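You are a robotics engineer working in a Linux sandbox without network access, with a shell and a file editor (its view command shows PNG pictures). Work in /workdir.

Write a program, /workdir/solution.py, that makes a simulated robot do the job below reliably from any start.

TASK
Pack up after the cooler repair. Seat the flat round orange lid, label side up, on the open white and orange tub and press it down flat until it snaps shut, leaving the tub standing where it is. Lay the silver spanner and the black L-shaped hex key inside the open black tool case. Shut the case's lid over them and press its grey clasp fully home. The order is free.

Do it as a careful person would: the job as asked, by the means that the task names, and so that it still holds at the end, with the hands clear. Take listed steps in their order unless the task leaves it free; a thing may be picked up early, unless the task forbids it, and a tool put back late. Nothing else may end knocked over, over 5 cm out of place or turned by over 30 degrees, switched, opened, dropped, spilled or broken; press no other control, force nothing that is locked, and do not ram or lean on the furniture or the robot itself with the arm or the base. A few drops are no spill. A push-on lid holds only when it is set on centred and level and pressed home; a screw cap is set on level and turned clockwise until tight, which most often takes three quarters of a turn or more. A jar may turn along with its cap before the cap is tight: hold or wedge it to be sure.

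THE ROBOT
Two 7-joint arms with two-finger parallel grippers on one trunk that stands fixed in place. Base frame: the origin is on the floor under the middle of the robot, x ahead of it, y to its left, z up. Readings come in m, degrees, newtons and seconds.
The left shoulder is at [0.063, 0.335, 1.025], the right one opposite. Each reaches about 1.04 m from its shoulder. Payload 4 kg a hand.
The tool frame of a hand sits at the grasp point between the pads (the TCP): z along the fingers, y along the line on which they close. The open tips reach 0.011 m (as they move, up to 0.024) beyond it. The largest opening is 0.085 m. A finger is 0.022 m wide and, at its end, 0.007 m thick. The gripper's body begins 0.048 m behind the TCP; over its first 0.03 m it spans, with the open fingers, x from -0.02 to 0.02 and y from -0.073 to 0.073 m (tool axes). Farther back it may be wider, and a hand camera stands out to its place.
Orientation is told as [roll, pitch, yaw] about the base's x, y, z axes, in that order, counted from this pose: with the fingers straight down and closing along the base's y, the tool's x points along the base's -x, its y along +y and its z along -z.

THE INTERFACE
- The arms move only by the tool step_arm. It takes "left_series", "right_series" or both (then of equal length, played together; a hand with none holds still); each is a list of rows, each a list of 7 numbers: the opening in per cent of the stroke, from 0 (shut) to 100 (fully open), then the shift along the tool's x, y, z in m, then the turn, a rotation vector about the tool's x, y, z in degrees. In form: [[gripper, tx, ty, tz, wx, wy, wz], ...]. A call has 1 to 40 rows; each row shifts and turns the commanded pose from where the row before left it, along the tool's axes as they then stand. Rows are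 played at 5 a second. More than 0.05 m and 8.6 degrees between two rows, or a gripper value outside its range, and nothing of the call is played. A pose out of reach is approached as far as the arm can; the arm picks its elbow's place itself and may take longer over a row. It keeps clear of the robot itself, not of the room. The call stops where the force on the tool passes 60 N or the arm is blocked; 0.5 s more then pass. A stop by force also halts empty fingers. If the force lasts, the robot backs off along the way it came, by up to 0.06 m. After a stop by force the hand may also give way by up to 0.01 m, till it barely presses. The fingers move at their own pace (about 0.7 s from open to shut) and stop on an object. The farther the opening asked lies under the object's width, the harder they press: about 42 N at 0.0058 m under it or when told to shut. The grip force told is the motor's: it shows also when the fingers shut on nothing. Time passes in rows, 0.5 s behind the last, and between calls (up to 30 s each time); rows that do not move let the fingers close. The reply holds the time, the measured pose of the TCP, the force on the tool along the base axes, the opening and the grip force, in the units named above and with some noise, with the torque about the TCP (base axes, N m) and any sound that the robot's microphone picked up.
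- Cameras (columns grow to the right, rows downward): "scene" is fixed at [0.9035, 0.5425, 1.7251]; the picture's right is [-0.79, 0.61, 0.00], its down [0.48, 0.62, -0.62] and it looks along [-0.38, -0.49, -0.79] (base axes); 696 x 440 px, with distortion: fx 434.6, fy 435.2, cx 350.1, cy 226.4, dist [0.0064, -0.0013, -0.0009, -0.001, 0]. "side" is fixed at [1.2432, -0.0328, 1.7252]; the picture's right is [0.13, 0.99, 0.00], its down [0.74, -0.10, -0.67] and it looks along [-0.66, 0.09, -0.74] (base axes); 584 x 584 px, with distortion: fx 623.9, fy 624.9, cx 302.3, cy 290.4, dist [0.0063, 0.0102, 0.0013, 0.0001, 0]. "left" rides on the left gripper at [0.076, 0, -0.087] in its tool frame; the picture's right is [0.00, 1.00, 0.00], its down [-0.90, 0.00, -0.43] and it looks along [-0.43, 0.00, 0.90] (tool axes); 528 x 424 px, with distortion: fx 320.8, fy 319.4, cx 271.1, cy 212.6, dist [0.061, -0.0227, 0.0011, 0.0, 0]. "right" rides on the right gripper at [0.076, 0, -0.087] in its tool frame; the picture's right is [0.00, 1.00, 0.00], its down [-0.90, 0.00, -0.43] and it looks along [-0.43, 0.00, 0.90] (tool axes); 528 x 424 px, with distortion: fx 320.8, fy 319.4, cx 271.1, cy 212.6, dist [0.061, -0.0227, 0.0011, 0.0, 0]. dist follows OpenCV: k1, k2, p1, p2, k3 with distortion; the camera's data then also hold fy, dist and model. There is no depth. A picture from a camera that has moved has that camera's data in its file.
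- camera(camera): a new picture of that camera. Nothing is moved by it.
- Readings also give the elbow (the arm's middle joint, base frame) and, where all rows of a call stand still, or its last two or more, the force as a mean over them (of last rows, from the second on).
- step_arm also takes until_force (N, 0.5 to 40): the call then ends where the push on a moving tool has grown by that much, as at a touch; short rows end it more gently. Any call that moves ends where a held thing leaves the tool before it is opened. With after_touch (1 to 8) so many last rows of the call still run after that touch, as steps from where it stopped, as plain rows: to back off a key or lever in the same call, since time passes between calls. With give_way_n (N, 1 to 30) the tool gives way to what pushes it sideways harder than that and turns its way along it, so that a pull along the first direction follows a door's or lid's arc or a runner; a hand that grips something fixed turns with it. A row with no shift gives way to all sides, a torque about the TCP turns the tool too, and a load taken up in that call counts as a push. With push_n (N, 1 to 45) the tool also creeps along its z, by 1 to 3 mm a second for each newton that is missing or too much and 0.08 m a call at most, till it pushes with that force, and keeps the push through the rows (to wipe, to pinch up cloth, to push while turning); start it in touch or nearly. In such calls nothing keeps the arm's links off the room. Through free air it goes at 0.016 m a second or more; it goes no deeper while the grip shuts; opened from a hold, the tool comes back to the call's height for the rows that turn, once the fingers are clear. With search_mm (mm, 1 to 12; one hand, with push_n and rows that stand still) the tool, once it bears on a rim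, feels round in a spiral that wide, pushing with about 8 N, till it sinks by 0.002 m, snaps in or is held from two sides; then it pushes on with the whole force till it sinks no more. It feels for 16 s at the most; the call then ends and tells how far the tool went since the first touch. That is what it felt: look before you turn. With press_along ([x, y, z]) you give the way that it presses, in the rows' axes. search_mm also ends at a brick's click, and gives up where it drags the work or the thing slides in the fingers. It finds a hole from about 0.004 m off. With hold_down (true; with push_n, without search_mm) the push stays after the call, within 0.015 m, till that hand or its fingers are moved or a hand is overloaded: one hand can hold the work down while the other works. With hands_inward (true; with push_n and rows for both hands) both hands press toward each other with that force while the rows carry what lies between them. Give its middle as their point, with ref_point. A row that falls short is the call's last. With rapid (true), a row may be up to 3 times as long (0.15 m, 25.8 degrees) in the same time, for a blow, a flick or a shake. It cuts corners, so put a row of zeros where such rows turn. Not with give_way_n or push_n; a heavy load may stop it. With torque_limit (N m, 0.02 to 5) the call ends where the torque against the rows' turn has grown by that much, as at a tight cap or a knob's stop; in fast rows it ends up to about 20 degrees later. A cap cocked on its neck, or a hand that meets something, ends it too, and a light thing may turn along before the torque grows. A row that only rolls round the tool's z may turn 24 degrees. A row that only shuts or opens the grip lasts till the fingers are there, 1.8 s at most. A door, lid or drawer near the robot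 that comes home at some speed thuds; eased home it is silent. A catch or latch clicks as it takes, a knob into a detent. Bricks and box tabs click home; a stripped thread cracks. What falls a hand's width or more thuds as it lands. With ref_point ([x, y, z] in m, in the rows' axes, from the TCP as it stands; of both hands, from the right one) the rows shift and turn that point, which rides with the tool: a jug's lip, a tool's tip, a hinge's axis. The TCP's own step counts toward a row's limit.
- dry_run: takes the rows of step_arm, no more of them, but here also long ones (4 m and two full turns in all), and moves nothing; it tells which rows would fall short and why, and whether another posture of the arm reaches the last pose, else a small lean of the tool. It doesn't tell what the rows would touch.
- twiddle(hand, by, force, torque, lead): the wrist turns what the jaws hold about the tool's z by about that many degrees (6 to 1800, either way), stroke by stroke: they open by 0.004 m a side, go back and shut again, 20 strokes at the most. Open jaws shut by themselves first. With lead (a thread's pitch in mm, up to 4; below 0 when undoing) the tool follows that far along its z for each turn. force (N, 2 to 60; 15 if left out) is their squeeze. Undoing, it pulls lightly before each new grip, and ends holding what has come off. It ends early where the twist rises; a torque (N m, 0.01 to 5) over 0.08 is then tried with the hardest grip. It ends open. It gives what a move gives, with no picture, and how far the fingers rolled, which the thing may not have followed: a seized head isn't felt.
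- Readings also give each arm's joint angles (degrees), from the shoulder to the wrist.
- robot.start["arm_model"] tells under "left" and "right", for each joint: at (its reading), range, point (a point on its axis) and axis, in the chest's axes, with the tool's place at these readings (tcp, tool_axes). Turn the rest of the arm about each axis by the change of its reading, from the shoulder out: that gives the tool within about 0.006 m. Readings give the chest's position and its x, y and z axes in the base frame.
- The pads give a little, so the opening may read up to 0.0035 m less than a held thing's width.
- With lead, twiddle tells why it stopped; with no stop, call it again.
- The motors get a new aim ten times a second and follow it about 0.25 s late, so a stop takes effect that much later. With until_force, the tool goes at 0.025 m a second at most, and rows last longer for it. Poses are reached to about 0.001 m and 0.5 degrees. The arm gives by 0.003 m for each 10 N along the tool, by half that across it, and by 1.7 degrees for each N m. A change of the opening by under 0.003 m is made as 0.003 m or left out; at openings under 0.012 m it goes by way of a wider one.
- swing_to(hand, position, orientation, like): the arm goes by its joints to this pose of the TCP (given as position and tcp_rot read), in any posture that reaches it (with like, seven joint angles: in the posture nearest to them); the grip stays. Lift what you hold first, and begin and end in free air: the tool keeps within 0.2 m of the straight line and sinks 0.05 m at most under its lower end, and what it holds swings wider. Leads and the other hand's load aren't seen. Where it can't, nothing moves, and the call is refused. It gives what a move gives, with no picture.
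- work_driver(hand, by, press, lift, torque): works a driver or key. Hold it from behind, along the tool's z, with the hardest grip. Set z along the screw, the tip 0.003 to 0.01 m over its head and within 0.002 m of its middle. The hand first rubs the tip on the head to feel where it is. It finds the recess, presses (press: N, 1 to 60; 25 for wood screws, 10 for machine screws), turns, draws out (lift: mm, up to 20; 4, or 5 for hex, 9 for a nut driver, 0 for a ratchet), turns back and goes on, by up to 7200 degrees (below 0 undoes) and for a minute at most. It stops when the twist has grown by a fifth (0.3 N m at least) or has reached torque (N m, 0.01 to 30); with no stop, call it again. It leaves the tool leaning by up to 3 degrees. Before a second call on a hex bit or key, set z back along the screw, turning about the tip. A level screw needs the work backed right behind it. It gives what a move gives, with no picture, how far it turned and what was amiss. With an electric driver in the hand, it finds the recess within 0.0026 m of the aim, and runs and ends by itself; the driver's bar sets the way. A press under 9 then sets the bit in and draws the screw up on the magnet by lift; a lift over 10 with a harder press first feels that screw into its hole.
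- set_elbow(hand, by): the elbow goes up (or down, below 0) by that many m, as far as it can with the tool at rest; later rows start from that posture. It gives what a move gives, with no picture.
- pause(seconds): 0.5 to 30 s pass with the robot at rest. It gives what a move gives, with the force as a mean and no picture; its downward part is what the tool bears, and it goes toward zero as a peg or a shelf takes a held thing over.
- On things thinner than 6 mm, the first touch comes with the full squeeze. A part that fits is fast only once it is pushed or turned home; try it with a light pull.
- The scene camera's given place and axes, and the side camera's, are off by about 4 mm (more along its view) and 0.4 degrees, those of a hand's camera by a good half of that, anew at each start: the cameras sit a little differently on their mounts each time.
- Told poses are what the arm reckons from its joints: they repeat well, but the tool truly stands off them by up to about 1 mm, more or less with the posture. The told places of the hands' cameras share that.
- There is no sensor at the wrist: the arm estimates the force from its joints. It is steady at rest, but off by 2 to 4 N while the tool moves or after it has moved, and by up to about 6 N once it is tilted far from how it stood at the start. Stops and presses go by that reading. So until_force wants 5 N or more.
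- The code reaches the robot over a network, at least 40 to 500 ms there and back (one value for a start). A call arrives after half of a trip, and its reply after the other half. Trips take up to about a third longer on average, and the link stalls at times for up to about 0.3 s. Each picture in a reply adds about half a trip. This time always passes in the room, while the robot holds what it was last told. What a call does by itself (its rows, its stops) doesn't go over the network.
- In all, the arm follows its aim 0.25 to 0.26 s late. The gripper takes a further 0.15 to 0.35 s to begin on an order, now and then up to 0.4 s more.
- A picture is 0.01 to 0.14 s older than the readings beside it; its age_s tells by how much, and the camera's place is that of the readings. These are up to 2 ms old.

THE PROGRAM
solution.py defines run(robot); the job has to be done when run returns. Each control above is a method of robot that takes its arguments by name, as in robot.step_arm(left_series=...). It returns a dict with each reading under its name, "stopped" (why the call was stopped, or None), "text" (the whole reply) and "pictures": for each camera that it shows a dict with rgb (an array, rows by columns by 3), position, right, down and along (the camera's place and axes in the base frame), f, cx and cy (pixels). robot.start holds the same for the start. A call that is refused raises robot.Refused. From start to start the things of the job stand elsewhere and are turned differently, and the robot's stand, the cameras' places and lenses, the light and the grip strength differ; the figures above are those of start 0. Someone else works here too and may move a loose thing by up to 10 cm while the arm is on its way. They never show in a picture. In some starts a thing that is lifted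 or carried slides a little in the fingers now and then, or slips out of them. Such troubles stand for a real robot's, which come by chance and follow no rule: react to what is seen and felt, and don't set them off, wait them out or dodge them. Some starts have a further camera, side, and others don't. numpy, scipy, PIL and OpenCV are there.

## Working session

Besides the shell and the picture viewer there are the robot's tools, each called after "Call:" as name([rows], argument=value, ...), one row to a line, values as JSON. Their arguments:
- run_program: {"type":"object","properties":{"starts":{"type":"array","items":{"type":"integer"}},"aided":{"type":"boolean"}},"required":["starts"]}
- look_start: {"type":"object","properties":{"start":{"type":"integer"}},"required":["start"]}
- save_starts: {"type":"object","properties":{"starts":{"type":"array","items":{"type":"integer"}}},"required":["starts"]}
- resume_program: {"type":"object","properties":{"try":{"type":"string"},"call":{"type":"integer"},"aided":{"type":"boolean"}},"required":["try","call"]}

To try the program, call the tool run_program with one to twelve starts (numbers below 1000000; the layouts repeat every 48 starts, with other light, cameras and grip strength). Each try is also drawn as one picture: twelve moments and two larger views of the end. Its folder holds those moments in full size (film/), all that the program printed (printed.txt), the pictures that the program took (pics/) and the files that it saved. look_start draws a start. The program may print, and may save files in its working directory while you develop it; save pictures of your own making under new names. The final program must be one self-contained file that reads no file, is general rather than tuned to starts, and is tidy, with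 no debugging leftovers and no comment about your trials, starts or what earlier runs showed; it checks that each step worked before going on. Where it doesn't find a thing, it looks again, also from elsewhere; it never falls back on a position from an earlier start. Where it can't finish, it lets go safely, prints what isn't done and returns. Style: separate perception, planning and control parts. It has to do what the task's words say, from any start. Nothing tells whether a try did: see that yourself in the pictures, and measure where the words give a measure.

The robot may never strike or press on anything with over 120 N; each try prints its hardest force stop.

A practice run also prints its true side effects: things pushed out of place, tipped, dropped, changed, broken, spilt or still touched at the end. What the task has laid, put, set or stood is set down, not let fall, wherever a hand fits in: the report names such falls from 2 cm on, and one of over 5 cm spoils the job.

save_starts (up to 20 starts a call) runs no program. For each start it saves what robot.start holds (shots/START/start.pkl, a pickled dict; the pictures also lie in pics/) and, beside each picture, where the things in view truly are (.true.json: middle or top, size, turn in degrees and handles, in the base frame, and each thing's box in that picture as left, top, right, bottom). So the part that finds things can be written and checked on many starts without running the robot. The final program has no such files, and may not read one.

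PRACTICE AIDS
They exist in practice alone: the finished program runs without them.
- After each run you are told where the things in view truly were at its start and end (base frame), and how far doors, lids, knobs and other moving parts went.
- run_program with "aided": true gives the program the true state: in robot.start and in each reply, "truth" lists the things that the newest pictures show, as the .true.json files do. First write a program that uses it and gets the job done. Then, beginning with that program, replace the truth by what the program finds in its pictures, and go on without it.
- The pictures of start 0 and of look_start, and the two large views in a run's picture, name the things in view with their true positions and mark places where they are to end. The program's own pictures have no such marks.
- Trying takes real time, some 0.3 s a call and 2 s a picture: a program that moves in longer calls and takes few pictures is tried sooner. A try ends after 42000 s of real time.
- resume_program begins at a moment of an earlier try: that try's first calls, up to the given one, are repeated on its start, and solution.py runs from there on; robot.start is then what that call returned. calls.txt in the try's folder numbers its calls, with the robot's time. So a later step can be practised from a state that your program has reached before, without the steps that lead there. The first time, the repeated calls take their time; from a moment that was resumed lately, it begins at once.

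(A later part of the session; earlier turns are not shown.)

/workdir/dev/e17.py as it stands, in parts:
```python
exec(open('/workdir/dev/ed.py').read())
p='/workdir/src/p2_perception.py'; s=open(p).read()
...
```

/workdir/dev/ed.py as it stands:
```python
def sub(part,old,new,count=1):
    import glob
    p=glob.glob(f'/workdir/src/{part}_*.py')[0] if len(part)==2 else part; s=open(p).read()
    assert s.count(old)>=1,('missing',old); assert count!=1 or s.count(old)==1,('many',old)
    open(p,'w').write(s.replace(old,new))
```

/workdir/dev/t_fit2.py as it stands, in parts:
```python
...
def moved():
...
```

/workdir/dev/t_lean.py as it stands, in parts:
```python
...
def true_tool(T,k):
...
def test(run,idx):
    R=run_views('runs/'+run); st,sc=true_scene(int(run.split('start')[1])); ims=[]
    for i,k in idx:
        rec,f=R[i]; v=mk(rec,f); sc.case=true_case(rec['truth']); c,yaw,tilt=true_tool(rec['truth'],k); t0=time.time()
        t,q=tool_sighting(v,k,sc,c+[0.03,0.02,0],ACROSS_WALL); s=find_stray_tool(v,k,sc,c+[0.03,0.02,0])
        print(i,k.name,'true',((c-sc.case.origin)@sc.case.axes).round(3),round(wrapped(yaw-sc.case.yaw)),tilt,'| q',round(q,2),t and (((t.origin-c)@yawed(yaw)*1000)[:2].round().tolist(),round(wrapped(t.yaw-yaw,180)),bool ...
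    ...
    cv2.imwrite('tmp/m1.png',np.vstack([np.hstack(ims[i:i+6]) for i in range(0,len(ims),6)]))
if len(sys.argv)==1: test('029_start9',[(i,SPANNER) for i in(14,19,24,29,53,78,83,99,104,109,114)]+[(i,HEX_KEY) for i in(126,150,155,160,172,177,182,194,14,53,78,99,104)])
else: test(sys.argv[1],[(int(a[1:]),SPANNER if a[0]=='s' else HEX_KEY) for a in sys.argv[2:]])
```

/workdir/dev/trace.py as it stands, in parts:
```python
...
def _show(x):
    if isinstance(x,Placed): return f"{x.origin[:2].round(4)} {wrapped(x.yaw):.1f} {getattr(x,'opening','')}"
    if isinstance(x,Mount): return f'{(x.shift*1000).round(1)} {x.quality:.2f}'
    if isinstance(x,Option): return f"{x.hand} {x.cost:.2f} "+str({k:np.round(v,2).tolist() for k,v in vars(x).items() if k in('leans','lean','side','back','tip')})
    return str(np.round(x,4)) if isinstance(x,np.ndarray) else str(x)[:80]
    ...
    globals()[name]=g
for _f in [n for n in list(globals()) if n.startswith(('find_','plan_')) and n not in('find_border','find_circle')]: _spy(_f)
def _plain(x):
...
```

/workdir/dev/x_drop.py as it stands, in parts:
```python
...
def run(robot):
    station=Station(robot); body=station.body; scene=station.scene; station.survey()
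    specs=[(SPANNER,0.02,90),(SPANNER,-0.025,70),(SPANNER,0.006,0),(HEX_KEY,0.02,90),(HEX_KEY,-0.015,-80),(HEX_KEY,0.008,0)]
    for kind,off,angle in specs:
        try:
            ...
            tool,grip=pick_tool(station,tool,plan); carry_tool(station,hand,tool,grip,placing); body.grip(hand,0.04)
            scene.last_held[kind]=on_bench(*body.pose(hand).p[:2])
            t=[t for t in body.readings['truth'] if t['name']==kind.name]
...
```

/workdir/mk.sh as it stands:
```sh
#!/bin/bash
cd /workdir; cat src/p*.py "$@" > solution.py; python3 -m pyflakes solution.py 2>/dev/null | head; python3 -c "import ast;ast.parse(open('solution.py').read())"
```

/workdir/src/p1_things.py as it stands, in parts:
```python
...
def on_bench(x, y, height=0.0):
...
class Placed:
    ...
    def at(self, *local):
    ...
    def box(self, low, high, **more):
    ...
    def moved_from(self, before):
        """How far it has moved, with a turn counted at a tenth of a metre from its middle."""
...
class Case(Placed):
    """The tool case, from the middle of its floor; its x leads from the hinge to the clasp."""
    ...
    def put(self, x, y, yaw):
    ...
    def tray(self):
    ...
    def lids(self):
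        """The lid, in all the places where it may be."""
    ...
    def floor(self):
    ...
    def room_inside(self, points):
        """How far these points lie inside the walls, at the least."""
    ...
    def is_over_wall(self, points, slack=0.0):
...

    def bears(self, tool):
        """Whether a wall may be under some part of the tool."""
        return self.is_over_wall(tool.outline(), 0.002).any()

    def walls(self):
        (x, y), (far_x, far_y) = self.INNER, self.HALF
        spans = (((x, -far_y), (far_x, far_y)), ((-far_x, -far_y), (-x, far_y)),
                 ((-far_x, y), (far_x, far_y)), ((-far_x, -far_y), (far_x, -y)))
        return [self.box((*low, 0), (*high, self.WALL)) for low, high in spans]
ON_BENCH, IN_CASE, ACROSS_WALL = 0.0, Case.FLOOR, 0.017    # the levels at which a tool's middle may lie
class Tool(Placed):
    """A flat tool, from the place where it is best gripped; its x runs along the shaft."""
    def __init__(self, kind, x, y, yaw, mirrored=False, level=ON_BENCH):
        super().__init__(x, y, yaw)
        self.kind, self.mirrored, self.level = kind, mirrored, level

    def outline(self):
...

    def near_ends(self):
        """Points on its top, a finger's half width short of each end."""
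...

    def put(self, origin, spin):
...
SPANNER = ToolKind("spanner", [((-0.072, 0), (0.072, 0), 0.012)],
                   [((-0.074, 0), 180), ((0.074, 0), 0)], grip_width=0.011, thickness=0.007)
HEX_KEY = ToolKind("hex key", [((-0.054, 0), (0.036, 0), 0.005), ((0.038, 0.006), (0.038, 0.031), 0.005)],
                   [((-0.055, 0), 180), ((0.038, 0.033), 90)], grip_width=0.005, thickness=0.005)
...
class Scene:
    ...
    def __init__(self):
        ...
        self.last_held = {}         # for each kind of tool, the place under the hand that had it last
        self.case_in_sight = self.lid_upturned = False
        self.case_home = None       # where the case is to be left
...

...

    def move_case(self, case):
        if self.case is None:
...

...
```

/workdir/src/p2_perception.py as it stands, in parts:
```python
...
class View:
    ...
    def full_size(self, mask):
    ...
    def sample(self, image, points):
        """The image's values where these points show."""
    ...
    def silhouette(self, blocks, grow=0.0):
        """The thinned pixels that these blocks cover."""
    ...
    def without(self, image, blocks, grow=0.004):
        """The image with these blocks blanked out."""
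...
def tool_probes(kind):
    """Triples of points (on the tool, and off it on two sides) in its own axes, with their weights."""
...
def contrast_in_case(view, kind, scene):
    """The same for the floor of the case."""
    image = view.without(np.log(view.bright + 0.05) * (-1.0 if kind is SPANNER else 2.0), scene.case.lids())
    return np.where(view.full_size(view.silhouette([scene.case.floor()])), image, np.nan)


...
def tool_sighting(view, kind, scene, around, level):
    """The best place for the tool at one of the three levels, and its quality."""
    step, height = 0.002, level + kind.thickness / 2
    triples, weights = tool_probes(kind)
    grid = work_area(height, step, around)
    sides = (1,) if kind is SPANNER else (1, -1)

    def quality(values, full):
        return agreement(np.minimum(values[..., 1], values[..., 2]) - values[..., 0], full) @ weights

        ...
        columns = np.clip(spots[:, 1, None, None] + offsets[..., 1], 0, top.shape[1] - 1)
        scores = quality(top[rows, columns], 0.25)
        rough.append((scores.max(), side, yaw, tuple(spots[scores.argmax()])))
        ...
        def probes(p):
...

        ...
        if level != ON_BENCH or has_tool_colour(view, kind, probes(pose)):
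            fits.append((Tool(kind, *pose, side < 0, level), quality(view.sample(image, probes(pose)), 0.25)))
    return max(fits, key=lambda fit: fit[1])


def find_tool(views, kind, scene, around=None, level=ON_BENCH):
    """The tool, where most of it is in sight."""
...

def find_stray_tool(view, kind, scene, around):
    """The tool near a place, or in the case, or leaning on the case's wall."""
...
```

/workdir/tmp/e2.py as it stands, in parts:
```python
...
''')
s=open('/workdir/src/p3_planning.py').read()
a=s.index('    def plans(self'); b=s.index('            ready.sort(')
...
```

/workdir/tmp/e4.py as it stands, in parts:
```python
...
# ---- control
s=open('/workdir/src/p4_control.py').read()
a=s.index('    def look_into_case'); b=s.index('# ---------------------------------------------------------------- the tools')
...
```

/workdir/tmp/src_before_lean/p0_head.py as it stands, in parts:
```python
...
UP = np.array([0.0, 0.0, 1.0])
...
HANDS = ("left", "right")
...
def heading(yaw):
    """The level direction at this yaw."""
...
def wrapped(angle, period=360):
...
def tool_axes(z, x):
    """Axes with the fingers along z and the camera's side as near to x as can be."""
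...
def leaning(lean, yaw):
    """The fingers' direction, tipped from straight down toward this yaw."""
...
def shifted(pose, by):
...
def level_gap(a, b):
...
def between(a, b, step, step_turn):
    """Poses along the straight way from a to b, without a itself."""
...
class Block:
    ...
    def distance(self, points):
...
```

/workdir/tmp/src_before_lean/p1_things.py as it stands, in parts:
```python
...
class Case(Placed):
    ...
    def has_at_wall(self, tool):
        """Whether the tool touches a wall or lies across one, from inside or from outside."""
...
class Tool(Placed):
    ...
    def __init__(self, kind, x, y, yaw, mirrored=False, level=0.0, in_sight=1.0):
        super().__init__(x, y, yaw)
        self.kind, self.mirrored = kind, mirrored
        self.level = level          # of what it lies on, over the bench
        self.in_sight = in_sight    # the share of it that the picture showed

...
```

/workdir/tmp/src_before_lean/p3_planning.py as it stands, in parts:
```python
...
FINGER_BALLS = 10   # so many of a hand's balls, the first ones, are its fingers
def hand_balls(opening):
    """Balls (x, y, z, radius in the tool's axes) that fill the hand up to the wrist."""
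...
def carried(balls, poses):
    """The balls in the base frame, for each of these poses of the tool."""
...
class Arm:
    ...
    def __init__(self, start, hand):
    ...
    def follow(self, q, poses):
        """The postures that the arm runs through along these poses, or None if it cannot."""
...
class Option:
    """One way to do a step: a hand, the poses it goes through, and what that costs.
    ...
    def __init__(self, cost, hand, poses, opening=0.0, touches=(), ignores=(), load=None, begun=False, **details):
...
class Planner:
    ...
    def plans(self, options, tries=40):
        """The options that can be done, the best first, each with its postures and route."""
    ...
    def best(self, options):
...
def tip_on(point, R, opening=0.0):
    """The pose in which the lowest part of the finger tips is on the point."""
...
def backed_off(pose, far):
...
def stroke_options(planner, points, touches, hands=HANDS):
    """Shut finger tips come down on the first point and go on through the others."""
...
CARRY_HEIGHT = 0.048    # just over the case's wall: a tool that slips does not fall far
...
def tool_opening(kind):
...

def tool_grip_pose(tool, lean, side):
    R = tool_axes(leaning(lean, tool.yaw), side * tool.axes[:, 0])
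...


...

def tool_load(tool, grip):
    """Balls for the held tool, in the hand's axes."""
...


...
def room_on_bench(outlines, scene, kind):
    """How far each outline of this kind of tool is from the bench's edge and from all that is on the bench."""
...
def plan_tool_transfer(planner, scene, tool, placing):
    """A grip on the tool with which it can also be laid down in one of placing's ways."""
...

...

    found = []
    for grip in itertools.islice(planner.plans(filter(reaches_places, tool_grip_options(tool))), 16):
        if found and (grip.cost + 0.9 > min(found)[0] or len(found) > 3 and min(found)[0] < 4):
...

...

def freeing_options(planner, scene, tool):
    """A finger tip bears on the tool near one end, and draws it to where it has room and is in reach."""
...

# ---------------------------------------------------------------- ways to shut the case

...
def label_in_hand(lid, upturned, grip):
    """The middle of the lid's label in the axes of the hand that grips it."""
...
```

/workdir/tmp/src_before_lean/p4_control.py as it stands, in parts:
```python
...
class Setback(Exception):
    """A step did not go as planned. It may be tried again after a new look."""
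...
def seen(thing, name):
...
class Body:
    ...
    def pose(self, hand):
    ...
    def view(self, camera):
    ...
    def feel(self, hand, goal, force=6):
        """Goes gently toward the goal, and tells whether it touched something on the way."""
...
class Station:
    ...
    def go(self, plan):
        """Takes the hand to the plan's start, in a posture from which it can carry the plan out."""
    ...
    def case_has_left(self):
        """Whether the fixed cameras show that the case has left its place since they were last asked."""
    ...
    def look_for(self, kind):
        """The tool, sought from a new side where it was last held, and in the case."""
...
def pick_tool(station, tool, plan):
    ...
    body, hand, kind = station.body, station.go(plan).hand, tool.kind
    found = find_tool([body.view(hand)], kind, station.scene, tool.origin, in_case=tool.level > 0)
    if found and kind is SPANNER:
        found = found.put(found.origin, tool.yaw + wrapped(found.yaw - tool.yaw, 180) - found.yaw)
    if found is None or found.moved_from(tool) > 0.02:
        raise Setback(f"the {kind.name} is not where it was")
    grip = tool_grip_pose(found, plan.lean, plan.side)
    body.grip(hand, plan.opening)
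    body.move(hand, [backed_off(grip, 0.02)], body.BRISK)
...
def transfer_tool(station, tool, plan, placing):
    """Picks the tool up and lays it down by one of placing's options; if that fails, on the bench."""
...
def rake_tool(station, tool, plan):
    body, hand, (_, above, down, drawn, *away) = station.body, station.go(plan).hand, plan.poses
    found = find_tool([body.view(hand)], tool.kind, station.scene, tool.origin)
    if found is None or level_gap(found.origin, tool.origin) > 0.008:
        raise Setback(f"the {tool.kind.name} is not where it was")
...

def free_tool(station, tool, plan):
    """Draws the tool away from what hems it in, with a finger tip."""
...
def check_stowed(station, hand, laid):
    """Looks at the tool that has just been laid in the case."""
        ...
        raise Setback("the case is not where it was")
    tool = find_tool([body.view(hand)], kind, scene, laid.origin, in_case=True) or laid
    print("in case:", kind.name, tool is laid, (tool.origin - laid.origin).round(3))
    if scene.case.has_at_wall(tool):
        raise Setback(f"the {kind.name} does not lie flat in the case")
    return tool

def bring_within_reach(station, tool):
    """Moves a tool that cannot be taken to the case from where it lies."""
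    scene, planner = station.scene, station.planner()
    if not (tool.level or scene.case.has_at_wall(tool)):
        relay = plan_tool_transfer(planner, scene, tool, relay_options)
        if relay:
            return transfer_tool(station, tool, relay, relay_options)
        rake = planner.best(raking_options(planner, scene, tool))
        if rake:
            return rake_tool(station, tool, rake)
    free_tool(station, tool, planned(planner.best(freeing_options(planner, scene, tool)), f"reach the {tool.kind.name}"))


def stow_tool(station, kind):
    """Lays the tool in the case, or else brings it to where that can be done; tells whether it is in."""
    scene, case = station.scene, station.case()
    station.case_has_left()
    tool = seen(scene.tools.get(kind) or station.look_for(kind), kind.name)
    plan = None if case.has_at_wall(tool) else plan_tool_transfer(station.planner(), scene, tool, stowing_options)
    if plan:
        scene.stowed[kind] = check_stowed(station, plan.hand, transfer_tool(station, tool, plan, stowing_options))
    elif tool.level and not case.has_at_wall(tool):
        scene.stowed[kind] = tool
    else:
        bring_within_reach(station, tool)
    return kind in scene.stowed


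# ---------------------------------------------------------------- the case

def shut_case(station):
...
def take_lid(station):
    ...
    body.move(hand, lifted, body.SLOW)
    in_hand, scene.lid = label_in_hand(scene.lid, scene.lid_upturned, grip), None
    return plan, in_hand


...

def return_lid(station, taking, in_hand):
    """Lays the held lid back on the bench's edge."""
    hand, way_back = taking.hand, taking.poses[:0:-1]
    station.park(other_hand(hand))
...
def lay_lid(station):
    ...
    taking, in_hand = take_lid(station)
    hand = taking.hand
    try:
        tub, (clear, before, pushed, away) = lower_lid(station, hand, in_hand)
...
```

View /workdir/tmp/m1.png

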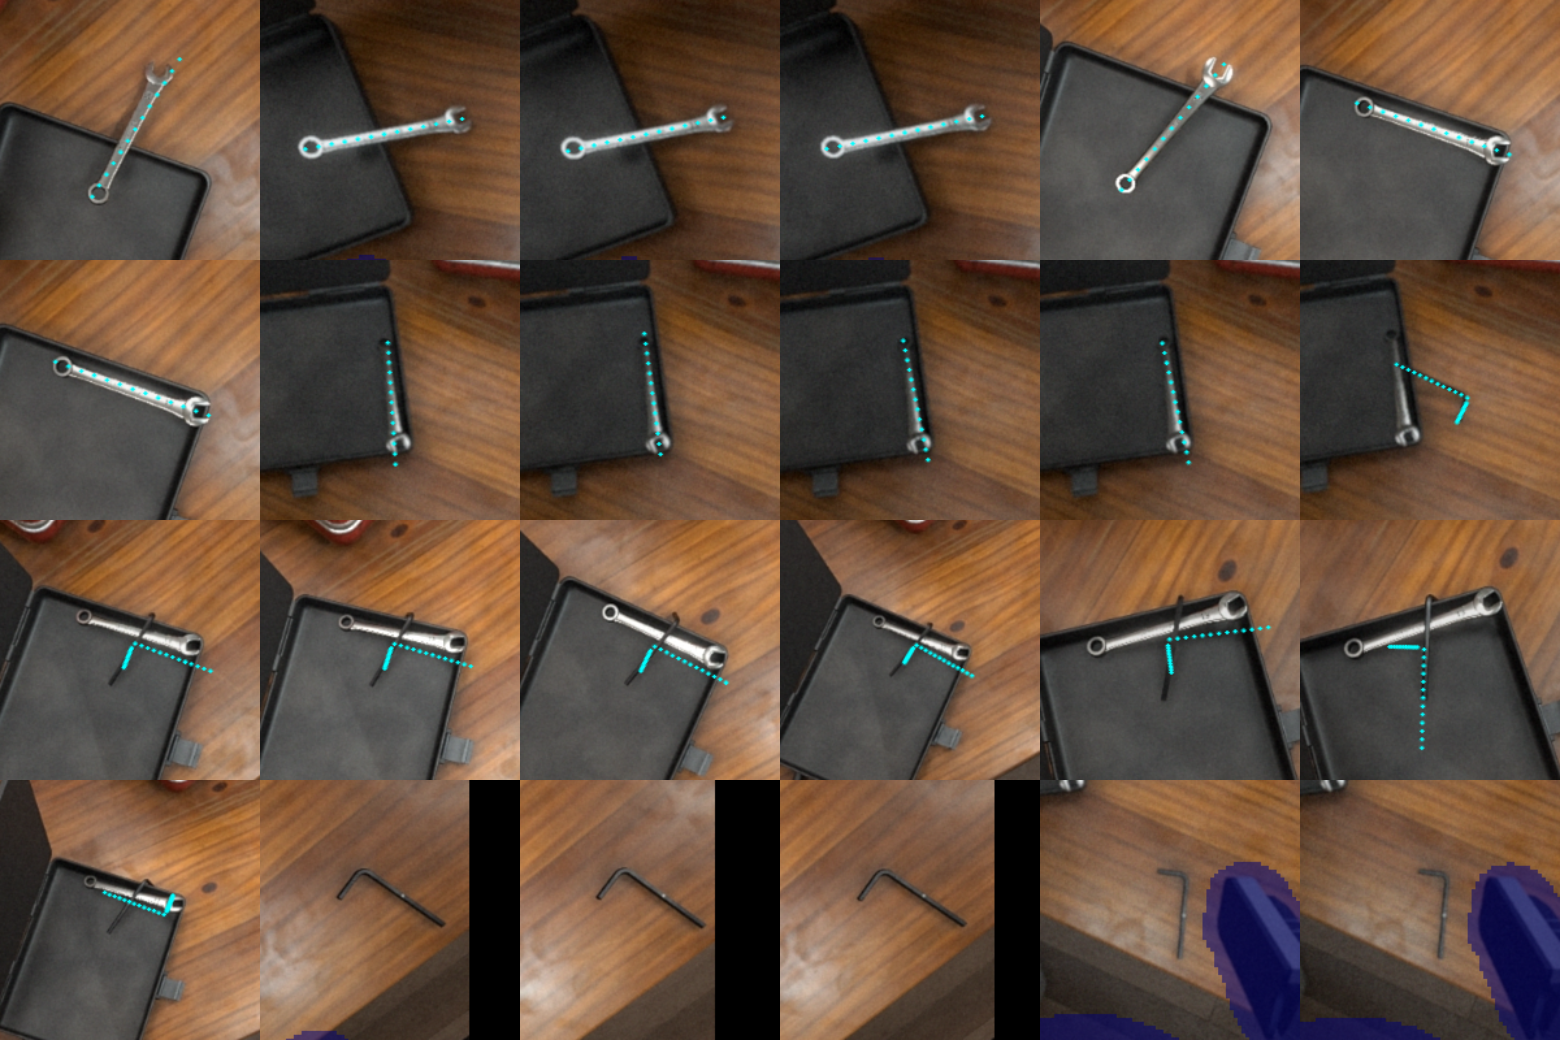

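```bash
cd /workdir && cat > dev/e18.py <<'EOF'
exec(open('/workdir/dev/ed.py').read())
sub('p1','''    def bears(self, tool):
        """Whether a wall may be under some part of the tool."""
        return self.is_over_wall(tool.outline(), 0.002).any()
''','''    def bears(self, tool):
        """Whether a wall may be under some part of the tool."""
        return self.is_over_wall(tool.outline(), 0.002).any()

    def level_at(self, point):
        """The height of what is under the point: the case's floor, or the bench."""
        return self.FLOOR if self.room_inside(point[None]) > -0.004 else 0.0
''')
sub('p1','''    def near_ends(self):''','''    def block(self):
        spine = self.kind.spine * (1, -1 if self.mirrored else 1, 0)
        rim = (self.kind.grip_width / 2, self.kind.grip_width, 0)
        return self.box(spine.min(0) - rim, spine.max(0) + rim + (self.level + self.kind.thickness) * UP)

    def near_ends(self):''')
sub('p1','''        self.kind, self.mirrored, self.level = kind, mirrored, level
''','''        self.kind, self.mirrored = kind, mirrored
        self.level = level      # of what it lies on, or its lower end
''')
sub('p1','''        self.case_in_sight = self.lid_upturned''','''        self.swept = []             # tools, as they lay when a finger went along the top of the case's wall
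        self.case_in_sight = self.lid_upturned''')
sub('p1','''    def move_case(self, case):''','''    def may_lean(self, tool):
        """Whether the tool may lean on the case's wall; one that a sweep has left alone does not."""
        return self.case.bears(tool) and all(level_gap(tool.origin, old.origin) > 0.008 for old in self.swept)

    def move_case(self, case):''')
sub('p2','''    image = view.without(np.log(view.bright + 0.05) * (-1.0 if kind is SPANNER else 2.0), scene.case.lids())
''','''    hiding = scene.case.lids() + [tool.block() for tool in scene.stowed.values()]
    image = view.without(np.log(view.bright + 0.05) * (-1.0 if kind is SPANNER else 2.0), hiding)
''')
sub('p2','''            fits.append((Tool(kind, *pose, side < 0, level), quality(view.sample(image, probes(pose)), 0.25)))
''','''            under = scene.case.level_at(on_bench(*pose[:2])) if level == ACROSS_WALL else level
            fits.append((Tool(kind, *pose, side < 0, under), quality(view.sample(image, probes(pose)), 0.25)))
''')
sub('p2','''def find_stray_tool(''','''def find_tool_again(view, tool, scene):
    """The tool near where it was last seen, if it has hardly moved."""
    leans = scene.may_lean(tool)
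    found = find_tool([view], tool.kind, scene, tool.origin, ACROSS_WALL if leans else tool.level)
    if found is None:
        return None
    if tool.kind is SPANNER:    # its ends are alike
        found.__init__(SPANNER, *found.origin[:2], tool.yaw + wrapped(found.yaw - tool.yaw, 180))
    found.level = tool.level
    return found if found.moved_from(tool) < (0.035 if leans else 0.02) else None


def find_stray_tool(''')
sub('p2','''    if tool.kind is SPANNER:    # its ends are alike
        found.__init__(SPANNER, *found.origin[:2], tool.yaw + wrapped(found.yaw - tool.yaw, 180))
    found.level = tool.level
''','''    yaw = tool.yaw + wrapped(found.yaw - tool.yaw, 180 if tool.kind is SPANNER else 360)
    found = Tool(tool.kind, *found.origin[:2], yaw, found.mirrored, tool.level)
''')
p='/workdir/src/p3_planning.py'; s=open(p).read()
a=s.index('def tool_grip_pose'); b=s.index('def tool_load')
s=s[:a]+'''def tool_grip_pose(tool, lean, side, off_middle):
    R = tool_axes(leaning(lean, tool.yaw), side * tool.axes[:, 0])
    return tip_on(tool.at(off_middle, 0, tool.level), R, tool.kind.grip_width)


def lifted_tool(tool, grip):
    return shifted(grip, (CARRY_HEIGHT - tool.level) * UP)


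def tool_grip_options(tool, case):
    """A flat tool is held by the whole ends of upright fingers, or by their corners: not in between.

    At the case, it is held off its middle if that keeps the fingers clear of the walls.
    """
    opening, at_case = tool_opening(tool.kind), case.tray().distance(tool.origin) < 0.03
    (start, _), (end, _), _ = tool.kind.bars[0]
    places = [x for x in (0, -0.014, 0.014, -0.028, 0.028, -0.042, 0.042)
              if start + 0.01 < x < end - 0.015 and case.level_at(tool.at(x, 0, 0)) == tool.level]
    for off_middle, lean, side in itertools.product(places if at_case else [0], (0, -22, 22, -28, 28, -35, 35), (1, -1)):
        grip = tool_grip_pose(tool, lean, side, off_middle)
        fingers = carried(hand_balls(opening)[:FINGER_BALLS], [grip])[0]
        room = min((wall.distance(fingers[:, :3]) - fingers[:, 3]).min() for wall in case.walls())
        for hand in HANDS if room > 0.002 else ():
            yield Option(abs(lean) / 40 + 15 * abs(off_middle) + 80 * max(0.008 - room, 0), hand,
                         [backed_off(grip, 0.11), grip, lifted_tool(tool, grip)], opening,
                         ("bench", "case") if at_case else ("bench",), lean=lean, side=side, off_middle=off_middle)


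'''+s[b:]
a=s.index('def freeing_options'); b=s.index('# ---------------------------------------------------------------- ways to shut the case')
s=s[:a]+'''def sweeping_options(planner, scene, tool):
    """A finger tip passes just over the case's wall, and pushes the tool's upper end sideways."""
    case, outline = scene.case, tool.outline()
    if not scene.may_lean(tool):
        return
    borne = max(outline[case.is_over_wall(outline, 0.002)], key=lambda point: level_gap(point, tool.origin))
    borne = on_bench(*(0.9 * borne + 0.1 * tool.origin)[:2], Case.WALL + 0.0025)
    inward = tool.axes[:, 1] * np.sign(tool.axes[:, 1] @ (case.origin - borne))
    for extra, way in ((0, inward), (1, -inward)):
        for option in stroke_options(planner, [borne - 0.03 * way, borne + 0.05 * way], ("case",)):
            option.cost += extra
            yield option


def freeing_options(planner, scene, tool):
    """A finger tip bears on the tool near one end, and draws it to where it has room and is in reach."""
    def room(outlines):
        return room_on_bench(outlines, scene, tool.kind)

    shifts = np.vstack([far * heading(np.arange(0, 360, 20)) for far in np.arange(0.03, 0.18, 0.02)])
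    start, *rooms = (room(tool.outline() + part * shifts[:, None]) for part in (0, 0.33, 0.66, 1))
    reach = np.min([np.linalg.norm((tool.origin + shifts - arm.shoulder)[:, :2], axis=1)
                    for arm in planner.arms.values()], axis=0)
    costs = 40 * np.maximum(0.045 - rooms[-1], 0) + 4 * np.linalg.norm(shifts, axis=1) + 10 * np.maximum(reach - 0.6, 0)
    costs[(rooms[-1] < 0.012) | (np.min(rooms, axis=0) < np.minimum(start, 0.015) - 0.002)] = np.inf
    for point, i in itertools.product(tool.near_ends(), np.argsort(costs)[:min(5, np.isfinite(costs).sum())]):
        for option in stroke_options(planner, [point, point + shifts[i]], ("bench",)):
            option.cost += costs[i] + 30 * max(0.04 - room(point[None, None])[0], 0)
            yield option


'''+s[b:]
open(p,'w').write(s)
sub('p3','''    for grip in itertools.islice(planner.plans(filter(reaches_places, tool_grip_options(tool))), 16):''','''    for grip in itertools.islice(planner.plans(filter(reaches_places, tool_grip_options(tool, scene.case))), 16):''')
sub('p4','''    found = find_tool([body.view(hand)], kind, station.scene, tool.origin, in_case=tool.level > 0)
    if found and kind is SPANNER:
        found = found.put(found.origin, tool.yaw + wrapped(found.yaw - tool.yaw, 180) - found.yaw)
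    if found is None or found.moved_from(tool) > 0.02:
        raise Setback(f"the {kind.name} is not where it was")
    grip = tool_grip_pose(found, plan.lean, plan.side)
''','''    found = find_tool_again(body.view(hand), tool, station.scene)
    if found is None:
        raise Setback(f"the {kind.name} is not where it was")
    off_middle = plan.off_middle
    if "case" in plan.touches:      # the fingers keep their distance from the wall
        off_middle += (tool.origin - found.origin) @ found.axes[:, 0]
        station.scene.case_handled = True
    grip = tool_grip_pose(found, plan.lean, plan.side, off_middle)
''')
sub('p4','''    found = find_tool([body.view(hand)], tool.kind, station.scene, tool.origin)
    if found is None or level_gap''','''    found = find_tool_again(body.view(hand), tool, station.scene)
    if found is None or level_gap''')
sub('p4','''def free_tool(station, tool, plan):''','''def sweep_tool(station, tool, plan):
    body, scene, hand, (_, before, past, *away) = station.body, station.scene, station.go(plan).hand, plan.poses
    body.grip(hand, 0)
    body.move(hand, [shifted(before, 0.02 * UP)], body.BRISK)
    scene.case_handled, scene.last_held[tool.kind] = True, tool.origin
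    if body.feel(hand, before, 8):
        raise Setback(f"the fingers met something beside the {tool.kind.name}")
    body.follow(hand, [past], body.SLOW, until_force=8)
    scene.swept.append(tool)
    body.move(hand, away, body.BRISK)


def free_tool(station, tool, plan):''')
sub('p4','''laid.origin, in_case=True) or laid''','''laid.origin, IN_CASE) or laid''')
sub('p4','''    if scene.case.has_at_wall(tool):
        raise''','''    if scene.case.bears(tool):
        raise''')
p='/workdir/src/p4_control.py'; s=open(p).read()
a=s.index('def bring_within_reach'); b=s.index('# ---------------------------------------------------------------- the case')
s=s[:a]+'''def bring_within_reach(station, tool):
    """Moves a tool that cannot be taken to the case from where it lies."""
    scene, planner = station.scene, station.planner()
    relay = plan_tool_transfer(planner, scene, tool, relay_options)
    if relay:
        return transfer_tool(station, tool, relay, relay_options)
    for move, options in ((sweep_tool, sweeping_options), (rake_tool, raking_options), (free_tool, freeing_options)):
        plan = planner.best(options(planner, scene, tool))
        if plan:
            return move(station, tool, plan)
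    raise Setback(f"no way to reach the {tool.kind.name}")


def stow_tool(station, kind):
    """Lays the tool in the case, or else brings it to where that can be done; tells whether it is in."""
    scene = station.scene
    station.case()
    station.case_has_left()
    tool = seen(scene.tools.get(kind) or station.look_for(kind), kind.name)
    plan = plan_tool_transfer(station.planner(), scene, tool, stowing_options)
    if plan:
        scene.stowed[kind] = check_stowed(station, plan.hand, transfer_tool(station, tool, plan, stowing_options))
    elif tool.level == IN_CASE and not scene.may_lean(tool):
        scene.stowed[kind] = tool
    else:
        bring_within_reach(station, tool)
    return kind in scene.stowed


'''+s[b:]
open(p,'w').write(s)
# the lid is known again once it is laid back
sub('p4','''    in_hand, scene.lid = label_in_hand(scene.lid, scene.lid_upturned, grip), None
    return plan, in_hand
''','''    return plan, label_in_hand(scene.lid, scene.lid_upturned, grip)
''')
sub('p4','''    hand = taking.hand
    try:''','''    hand, on_edge, scene.lid = taking.hand, scene.lid, None
    try:''')
sub('p4','''            return_lid(station, taking, in_hand)
''','''            return_lid(station, taking, in_hand)
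            scene.lid = on_edge
''')
sub('/workdir/dev/t_lean.py',"t0=time.time()","t0=time.time(); cs,ys,_=true_tool(rec['truth'],SPANNER); sc.stowed={SPANNER:Tool(SPANNER,*cs[:2],ys,level=0.015)} if k is HEX_KEY else {}")
sub('/workdir/dev/t_lean.py',"[(i,SPANNER) for i in(14,19,24,29,53,78,83,99,104,109,114)]+[(i,HEX_KEY) for i in(126,150,155,160,172,177,182,194,14,53,78,99,104)]","[(i,HEX_KEY) for i in(126,150,155,160,172,177,182,194)]")
EOF
python3 dev/e18.py; ./mk.sh; grep -n "has_at_wall\|in_case\|in_sight" src/*.py | cut -c1-120; python3 dev/t_lean.py
```

```text
src/p1_things.py:217:        self.case_in_sight = self.lid_upturned = False
src/p2_perception.py:483:def contrast_in_case(view, kind, scene):
src/p2_perception.py:494:    return np.fmax(contrast_on_bench(view, kind, scene), contrast_in_case(view, kind, scene))
src/p2_perception.py:497:CONTRASTS = {ON_BENCH: contrast_on_bench, IN_CASE: contrast_in_case, ACROSS_WALL: contrast_acro
src/p4_control.py:248:        scene.case_in_sight = case is not None
src/p4_control.py:263:        return seen(self.scene.case if self.scene.case_in_sight else None, "case")
126 hex key true [0.043 0.146 0.021] 63 156 | q 0.58 ([4.0, 10.0], -4, True) stray 0.0 2.4s
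150 hex key true [0.022 0.096 0.005] 73 75 | q 0.4 ([85.0, -124.0], -14, False) stray None 2.5s
155 hex key true [0.017 0.098 0.006] 71 70 | q 0.37 ([-46.0, 34.0], 80, False) stray None 2.1s
160 hex key true [0.017 0.097 0.006] 72 70 | q 0.42 ([33.0, -51.0], 64, True) stray None 2.2s
172 hex key true [0.017 0.097 0.006] 72 70 | q 0.4 ([-16.0, 31.0], -89, False) stray None 2.0s
177 hex key true [0.026 0.097 0.005] 65 83 | q 0.46 ([21.0, -108.0], -16, True) stray 0.0 2.5s
182 hex key true [0.027 0.095 0.005] 71 104 | q 0.46 ([-106.0, 73.0], 20, False) stray 0.004 2.7s
194 hex key true [0.027 0.095 0.005] 71 104 | q 0.41 ([0.0, -120.0], -31, True) stray None 2.5s
```

```bash
cd /workdir && python3 - <<'EOF'
exec(open('/workdir/dev/ed.py').read())
sub('/workdir/dev/x_drop.py',"specs=[(SPANNER,0.02,90),(SPANNER,-0.025,70),(SPANNER,0.006,0),(HEX_KEY,0.02,90),(HEX_KEY,-0.015,-80),(HEX_KEY,0.008,0)]",
"specs=[(SPANNER,0.02,90),(SPANNER,-0.02,45),(SPANNER,0.0,15),(HEX_KEY,0.018,90),(HEX_KEY,-0.015,-80),(HEX_KEY,-0.005,45),(HEX_KEY,0.008,0)]")
sub('/workdir/dev/x_drop.py',"            scene.last_held[kind]=","            body.move(hand,[backed_off(body.aims[hand],0.06)],body.BRISK)\n            scene.last_held[kind]=")
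sub('/workdir/dev/trace.py',"if n.startswith(('find_','plan_')) and n not in('find_border','find_circle')]","if n.startswith(('find_','plan_')) and n not in('find_border','find_circle','find_mount','find_lying_lid')]")
sub('/workdir/dev/trace.py',"{getattr(x,'opening','')}\"","{getattr(x,'opening','')}{'?' if getattr(x,'opening_in_doubt',0) else ''}{getattr(x,'level','')}\"")
sub('/workdir/dev/trace.py',"'back','tip')","'back','off_middle')")
EOF
./mk.sh dev/trace.py dev/x_drop.py
```

```text
(no output)
```

Call:
run_program(starts=[9], aided=true)

```text
start 9: the program ran to its end; ended at 712 s after 583 calls; force stops 0; side effects: spanner was let fall 3 cm into its place; hex key was let fall 4 cm into its place; picture: runs/034_start9/film.png
truly, at the start (base frame, m): hand cleaner tub middle [0.639, 0.303, 0.925], turned 69.0 degrees; spanner middle [0.53, -0.403, 0.883], turned -30.0 degrees; tool case top [0.535, 0.025, 0.884], turned -148.0 degrees; hex key middle [0.441, -0.28, 0.882], turned 17.0 degrees; tool case lid middle [0.626, 0.081, 1.01], turned to 92.1 degrees (shut 0.0, open 105.0); tool case clasp middle [0.435, -0.037, 0.889], turned to 75.0 degrees (shut 0.0, open 75.0); tool case middle [0.523, 0.038, 0.893], turned -148.0 degrees
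truly, at the end (base frame, m): hand cleaner tub middle [0.639, 0.303, 0.925], turned 69.0 degrees; spanner middle [0.602, -0.061, 0.887], turned -145.0 degrees; tool case top [0.56, 0.031, 0.884], turned -145.0 degrees; hex key middle [0.618, -0.054, 0.886], turned -42.0 degrees; tool case lid middle [0.666, 0.105, 1.006], turned to 105.0 degrees (shut 0.0, open 105.0); tool case clasp middle [0.464, -0.037, 0.889], turned to 75.0 degrees (shut 0.0, open 75.0)
truly, parts that move: tool case lid turns from 0 (shut) to 105 (open) degrees: 92.1 at the start, 92.1 to 105 on the way, 105 at the end; tool case clasp turns from 0 (shut) to 75 (open) degrees: 75 at the start, 75 to 75 on the way, 75 at the end; cooler latch turns from 0 (shut) to 90 (open) degrees: -0 at the start, -0 to -0 on the way, -0 at the end; plain end carrying handle turns from 0 (shut) to 168 (open) degrees: -0 at the start, -0 to -0 on the way, -0 at the end; cooler lid turns from 0 (shut) to 100 (open) degrees: -0 at the start, -0 to -0 on the way, -0 at the end
DROP spanner 0.02 90 [(array([0.019, 0.144, 0.024]), 84, 18)]
setback: the case is not where it was
in case: spanner False [-0.001  0.01   0.   ]
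  -> True
DROP spanner -0.02 45 [(array([0.017, 0.103, 0.021]), 48, 12)]
in case: spanner False [-0.004 -0.002  0.   ]
  -> True
DROP spanner 0.0 15 [(array([0.023, 0.111, 0.019]), 11, 11)]
  -> True
DROP hex key 0.018 90 [(array([-0.013,  0.159,  0.019]), 81, 21)]
in case: hex key False [0.002 0.001 0.   ]
  -> True
DROP hex key -0.015 -80 [(array([-0.007,  0.105,  0.006]), 103, 84)]
setback: the hex key is not seen
setback: the hex key is not seen
setback: the hex key is not seen
setback: the hex key is not seen
setback: the hex key is not seen
setback: the hex key is not seen
setback: the hex key is not seen
  -> False
test failed KeyError(<<run_path>.ToolKind object at 0x7f42776cdbd0>)
test failed KeyError(<<run_path>.ToolKind object at 0x7f42776cdbd0>)
```

```bash
cd /workdir && grep -n "VIEW.*look_for\|SETBACK\|sweep\|plan_tool" runs/034_start9/trace.txt | cut -c1-110 | head -60 | awk '{printf "%s; ", $0} END {print ""}' | cut -c1-2600
```

```text
23:      plan_tool_transfer right 0.11 {'lean': 0, 'side': 1, 'off_middle': 0} 0.2s; 57:32 VIEW 14 left look_for<stow_tool<<lambda> ; 63:      plan_tool_transfer right 0.46 {'lean': 0, 'side': 1, 'off_middle': -0.03} 2.6s; 92:      SETBACK 0 the case is not where it was; 106:60 VIEW 26 left look_for<stow_tool<<lambda> ; 111:      plan_tool_transfer right 0.65 {'lean': 0, 'side': 1, 'off_middle': 0} 1.8s; 149:      plan_tool_transfer right 0.64 {'lean': 0, 'side': 1, 'off_middle': 0} 0.5s; 187:110 VIEW 46 left look_for<stow_tool<<lambda> ; 193:      plan_tool_transfer right 0.92 {'lean': 0, 'side': 1, 'off_middle': 0.01} 0.8s; 233:      plan_tool_transfer right 0.64 {'lean': 0, 'side': 1, 'off_middle': 0} 0.4s; 270:161 VIEW 66 left look_for<stow_tool<<lambda> ; 276:      plan_tool_transfer None 0.0s; 277:      plan_tool_transfer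 None 0.0s; 279:164 279 grip<sweep_tool<bring_within_reach r [0.5641, -0.1428, 1.052] F [-1.7, -0.8, -1.5] w 0.0   ; 280:165 281 move<sweep_tool<bring_within_reach r [0.5654, -0.1422, 0.9518] F [-0.1, -0.9, -1.4] w 0.0   ; 281:166 282 move<sweep_tool<bring_within_reach r [0.563, -0.1432, 0.9535] F [0.3, -0.7, -2.1] w 0.0   ; 282:167 284 feel<sweep_tool<bring_within_reach r [0.5634, -0.1441, 0.9325] F [-0.6, -0.1, -1.1] w 0.0   ; 283:168 288 sweep_tool<bring_within_reach<stow_tool r [0.5083, -0.0859, 0.933] F [-0.9, -1.4, 0.1] w 0.0    | ; 284:169 290 move<sweep_tool<bring_within_reach r [0.5075, -0.0866, 1.0332] F [-0.3, -0.1, -1.4] w 0.0   ; 285:170 290 move<sweep_tool<bring_within_reach r [0.5091, -0.0846, 1.032] F [-0.5, 0.1, -1.0] w 0.0   ; 300:178 VIEW 71 left look_for<stow_tool<<lambda> ; 305:      plan_tool_transfer None 0.0s; 312:      plan_tool_transfer right 0.01 {'lean': 0, 'side': 1, 'off_middle': 0} 0.2s; 348:205 VIEW 83 left look_for<stow_tool<<lambda> ; 353:      plan_tool_transfer right 0.30 {'lean': 0, 'side': 1, 'off_middle': 0.01} 1.3s; 390:      plan_tool_transfer right 0.75 {'lean': 0, 'side': 1, 'off_middle': 0} 0.4s; 425:253 VIEW 103 left look_for<stow_tool<<lambda> ; 431:      SETBACK 1 the hex key is not seen; 459:275 VIEW 115 right look_for<stow_tool<<lambda> ; 465:      SETBACK 2 the hex key is not seen; 496:300 VIEW 127 left look_for<stow_tool<<lambda> ; 503:      SETBACK 3 the hex key is not seen; 532:324 VIEW 139 left look_for<stow_tool<<lambda> ; 538:      SETBACK 4 the hex key is not seen; 567:347 VIEW 151 right look_for<stow_tool<<lambda> ; 574:      SETBACK 5 the hex key is not seen; 604:372 VIEW 163 right look_for<stow_tool<<lambda> ; 610:      SETBACK 6 the hex key is not seen; 638:394 VIEW 175 r
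```

```bash
cd /workdir && sed -n 64,92p runs/034_start9/trace.txt | grep -v "has_left\|VIEW" | cut -c1-250 | sed 's/F \[[^]]*\]//'; sed -i 's/; cs,ys,_=true_tool(rec\[.truth.\],SPANNER); sc.stowed={SPANNER:Tool(SPANNER,\*cs\[:2\],ys,level=0.015)}/; cs,ys,_=true_tool(rec["truth"],SPANNER); sc.stowed={SPANNER:Tool(SPANNER,*cs[:2],ys,level=0.004)}/' dev/t_lean.py; python3 dev/t_lean.py 034_start9 s14 s46 s66 s71 h83 h103 h115 h127 h139 h151 h163 h175
```

```text
34 78 move<travel<go r [0.5994, -0.135, 1.0138]  w 0.0851   
      find_tool [ 0.5814 -0.1014] 114.0 0.0 0.2s
      find_tool_again [ 0.5814 -0.1014] 114.0 0.0 0.2s
36 80 grip<pick_tool<transfer_tool r [0.5991, -0.1352, 1.0138]  w 0.0301   
37 82 move<pick_tool<transfer_tool r [0.5973, -0.1368, 0.9238]  w 0.0301   
38 84 feel<pick_tool<transfer_tool r [0.5974, -0.1368, 0.904]  w 0.0301   
39 85 pick_tool<transfer_tool<stow_tool r [0.5975, -0.1367, 0.9037]  w 0.0301   
40 87 grip<pick_tool<transfer_tool r [0.5976, -0.1366, 0.9044]  w 0.0141    | spanner [[0.588 -0.11 0.904] -67.0 17]
41 89 move<pick_tool<transfer_tool r [0.5966, -0.1369, 0.9521]  w 0.0141    | spanner [[0.587 -0.11 0.952] -67.0 17]
44 92 move<carry_tool<transfer_tool r [0.5357, -0.0328, 0.9516]  w 0.0141    | spanner [[0.533 -0.004 0.951] -81.0 17]
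47 94 move<lay_tool<transfer_tool r [0.5347, -0.032, 0.9277]  w 0.0141    | spanner [[0.532 -0.003 0.928] -81.0 17]
48 96 feel<lay_tool<transfer_tool r [0.5355, -0.0318, 0.9083]  w 0.0141    | spanner [[0.533 -0.003 0.908] -81.0 17]
49 97 grip<lay_tool<transfer_tool r [0.5352, -0.0317, 0.9075]  w 0.0304    | spanner [[0.532 -0.001 0.887] -80.0 1] |  case lid [[0.645 0.093 1.006] 105.0] | case body [[0.523 0.039 0.893] -148.0 0]
50 100 move<lay_tool<transfer_tool r [0.5351, -0.0325, 1.0322]  w 0.0304   
51 101 grip<check_stowed<stow_tool r [0.5352, -0.0325, 1.0318]  w 0.0851   
      SETBACK 0 the case is not where it was
14 spanner true [0.021 0.142 0.024] 83 18 | q 0.97 ([6.0, -2.0], -7, True) stray 0.0 0.4s
46 spanner true [0.03  0.095 0.021] 46 12 | q 0.99 ([1.0, -0.0], 1, True) stray 0.004 0.5s
66 spanner true [0.025 0.108 0.019] 9 11 | q 0.99 ([2.0, -2.0], -1, True) stray 0.004 0.6s
71 spanner true [0.021 0.098 0.007] 0 1 | q 1.0 ([-1.0, 2.0], 0, True) stray 0.004 0.4s
83 hex key true [-0.012  0.158  0.019] 80 21 | q 0.7 ([-1.0, -14.0], -4, True) stray 0.0 2.3s
103 hex key true [0.002 0.102 0.006] 103 84 | q 0.42 ([48.0, -24.0], -50, True) stray None 2.6s
115 hex key true [0.002 0.102 0.006] 103 84 | q 0.41 ([-15.0, 27.0], 85, False) stray None 3.0s
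127 hex key true [0.002 0.102 0.006] 103 84 | q 0.49 ([54.0, -47.0], -46, False) stray 0.0 2.5s
139 hex key true [0.002 0.102 0.006] 103 84 | q 0.33 ([62.0, -133.0], -44, False) stray None 1.7s
151 hex key true [0.002 0.102 0.006] 103 84 | q 0.41 ([54.0, -33.0], -48, False) stray None 2.3s
163 hex key true [0.002 0.102 0.006] 103 84 | q 0.44 ([46.0, -45.0], -47, True) stray None 2.7s
175 hex key true [0.002 0.102 0.006] 103 84 | q 0.37 ([-18.0, 30.0], -88, False) stray None 2.1s
```

View /workdir/tmp/m1.png

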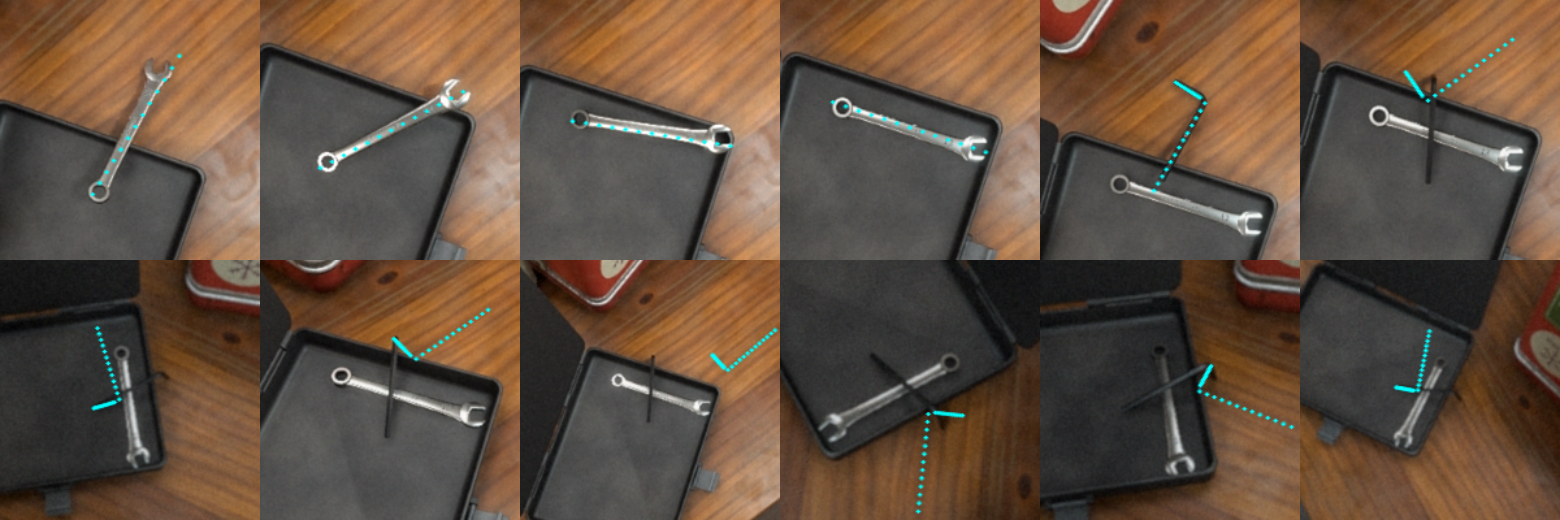

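```bash
cd /workdir && cat > dev/e19.py <<'EOF'
exec(open('/workdir/dev/ed.py').read())
sub('p2','''    hiding = scene.case.lids() + [tool.block() for tool in scene.stowed.values()]
    image = view.without(np.log(view.bright + 0.05) * (-1.0 if kind is SPANNER else 2.0), hiding)
    return np.where(view.full_size(view.silhouette([scene.case.floor()])), image, np.nan)
''','''    image = view.without(np.log(view.bright + 0.05) * (-1.0 if kind is SPANNER else 2.0), scene.case.lids())
    image[~view.full_size(view.silhouette([scene.case.floor()]))] = np.nan
    if kind is HEX_KEY and np.isfinite(image).any():    # or the floor beside the spanner would pass for dark
        image = np.minimum(image, np.nanmedian(image) + 0.15)
    return image
''')
sub('p2','''    triples, weights = tool_probes(kind)
''','''    triples, weights = tool_probes(kind)
    if level == ACROSS_WALL:    # the key's short leg may hang down out of sight
        weights = weights * np.where(triples[:, 0, 1] > 0, 0.2, 1)
        weights /= weights.sum()
''')
sub('p2','''        scores = quality(top[rows, columns], 0.25)''','''        scores = quality(top[rows, columns], clear)''')
sub('p2','''quality(view.sample(image, probes(pose)), 0.25)))''','''quality(view.sample(image, probes(pose)), clear)))''')
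sub('p2','''    sides = (1,) if kind is SPANNER else (1, -1)
''','''    sides = (1,) if kind is SPANNER else (1, -1)
    clear = 0.5 if level == ACROSS_WALL else 0.25   # the contrast that counts as clear
''')
sub('/workdir/dev/t_lean.py',"(126,150,155,160,172,177,182,194)","(126,150,155,160,172,177,182,194,14,53,78,99)")
sub('/workdir/dev/t_lean.py',"tool_sighting(v,k,sc,c+[0.03,0.02,0],ACROSS_WALL)","tool_sighting(v,k,sc,sc.case.at(0,0.1,0),ACROSS_WALL)")
EOF
python3 dev/e19.py; python3 dev/t_lean.py | cut -c1-130;  python3 dev/t_lean.py 034_start9 s14 s46 s66 s83 h83 h103 h115 h127 h139 h151 h163 h175 | cut -c1-130
```

```text
126 hex key true [0.043 0.146 0.021] 63 156 | q 0.53 ([9.0, 11.0], -14, True) stray 0.0 2.5s
150 hex key true [0.022 0.096 0.005] 73 75 | q 0.52 ([6.0, -3.0], 4, True) stray 0.004 2.0s
155 hex key true [0.017 0.098 0.006] 71 70 | q 0.62 ([5.0, 1.0], -72, True) stray 0.004 2.0s
160 hex key true [0.017 0.097 0.006] 72 70 | q 0.55 ([5.0, -6.0], 0, True) stray 0.004 2.4s
172 hex key true [0.017 0.097 0.006] 72 70 | q 0.59 ([12.0, -18.0], -76, True) stray 0.004 2.1s
177 hex key true [0.026 0.097 0.005] 65 83 | q 0.62 ([-3.0, 14.0], -66, True) stray 0.004 3.0s
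182 hex key true [0.027 0.095 0.005] 71 104 | q 0.67 ([-2.0, 20.0], -73, True) stray 0.004 2.4s
194 hex key true [0.027 0.095 0.005] 71 104 | q 0.61 ([3.0, 16.0], -70, True) stray 0.004 2.1s
14 hex key true [0.24  0.211 0.002] 165 0 | q 0.56 ([203.0, 110.0], 89, True) stray 0.0 1.5s
53 hex key true [0.24  0.204 0.002] 165 0 | q 0.5 ([193.0, 152.0], 87, True) stray 0.0 1.3s
78 hex key true [0.25  0.201 0.002] 165 0 | q 0.45 ([237.0, 111.0], 72, True) stray 0.0 1.3s
99 hex key true [0.25  0.201 0.002] 165 0 | q 0.43 ([231.0, 111.0], 70, True) stray 0.0 1.2s
14 spanner true [0.021 0.142 0.024] 83 18 | q 0.87 ([6.0, -2.0], -7, True) stray 0.0 0.5s
46 spanner true [0.03  0.095 0.021] 46 12 | q 0.93 ([1.0, 0.0], 1, True) stray 0.004 0.5s
66 spanner true [0.025 0.108 0.019] 9 11 | q 0.94 ([2.0, -2.0], -1, True) stray 0.004 0.5s
83 spanner true [0.021 0.098 0.007] 0 1 | q 0.94 ([-1.0, 4.0], 0, True) stray 0.004 0.4s
83 hex key true [-0.012  0.158  0.019] 80 21 | q 0.61 ([-13.0, -14.0], 0, True) stray 0.0 2.6s
103 hex key true [0.002 0.102 0.006] 103 84 | q 0.68 ([7.0, -2.0], 2, True) stray 0.004 2.6s
115 hex key true [0.002 0.102 0.006] 103 84 | q 0.39 ([-69.0, -12.0], 4, False) stray None 2.7s
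127 hex key true [0.002 0.102 0.006] 103 84 | q 0.49 ([-3.0, -1.0], 2, True) stray 0.004 2.5s
139 hex key true [0.002 0.102 0.006] 103 84 | q 0.59 ([-8.0, -2.0], 2, True) stray 0.004 2.0s
151 hex key true [0.002 0.102 0.006] 103 84 | q 0.68 ([7.0, -1.0], 7, True) stray 0.004 2.4s
163 hex key true [0.002 0.102 0.006] 103 84 | q 0.39 ([26.0, -8.0], -64, True) stray None 2.5s
175 hex key true [0.002 0.102 0.006] 103 84 | q 0.52 ([6.0, -3.0], 6, True) stray 0.004 2.4s
```

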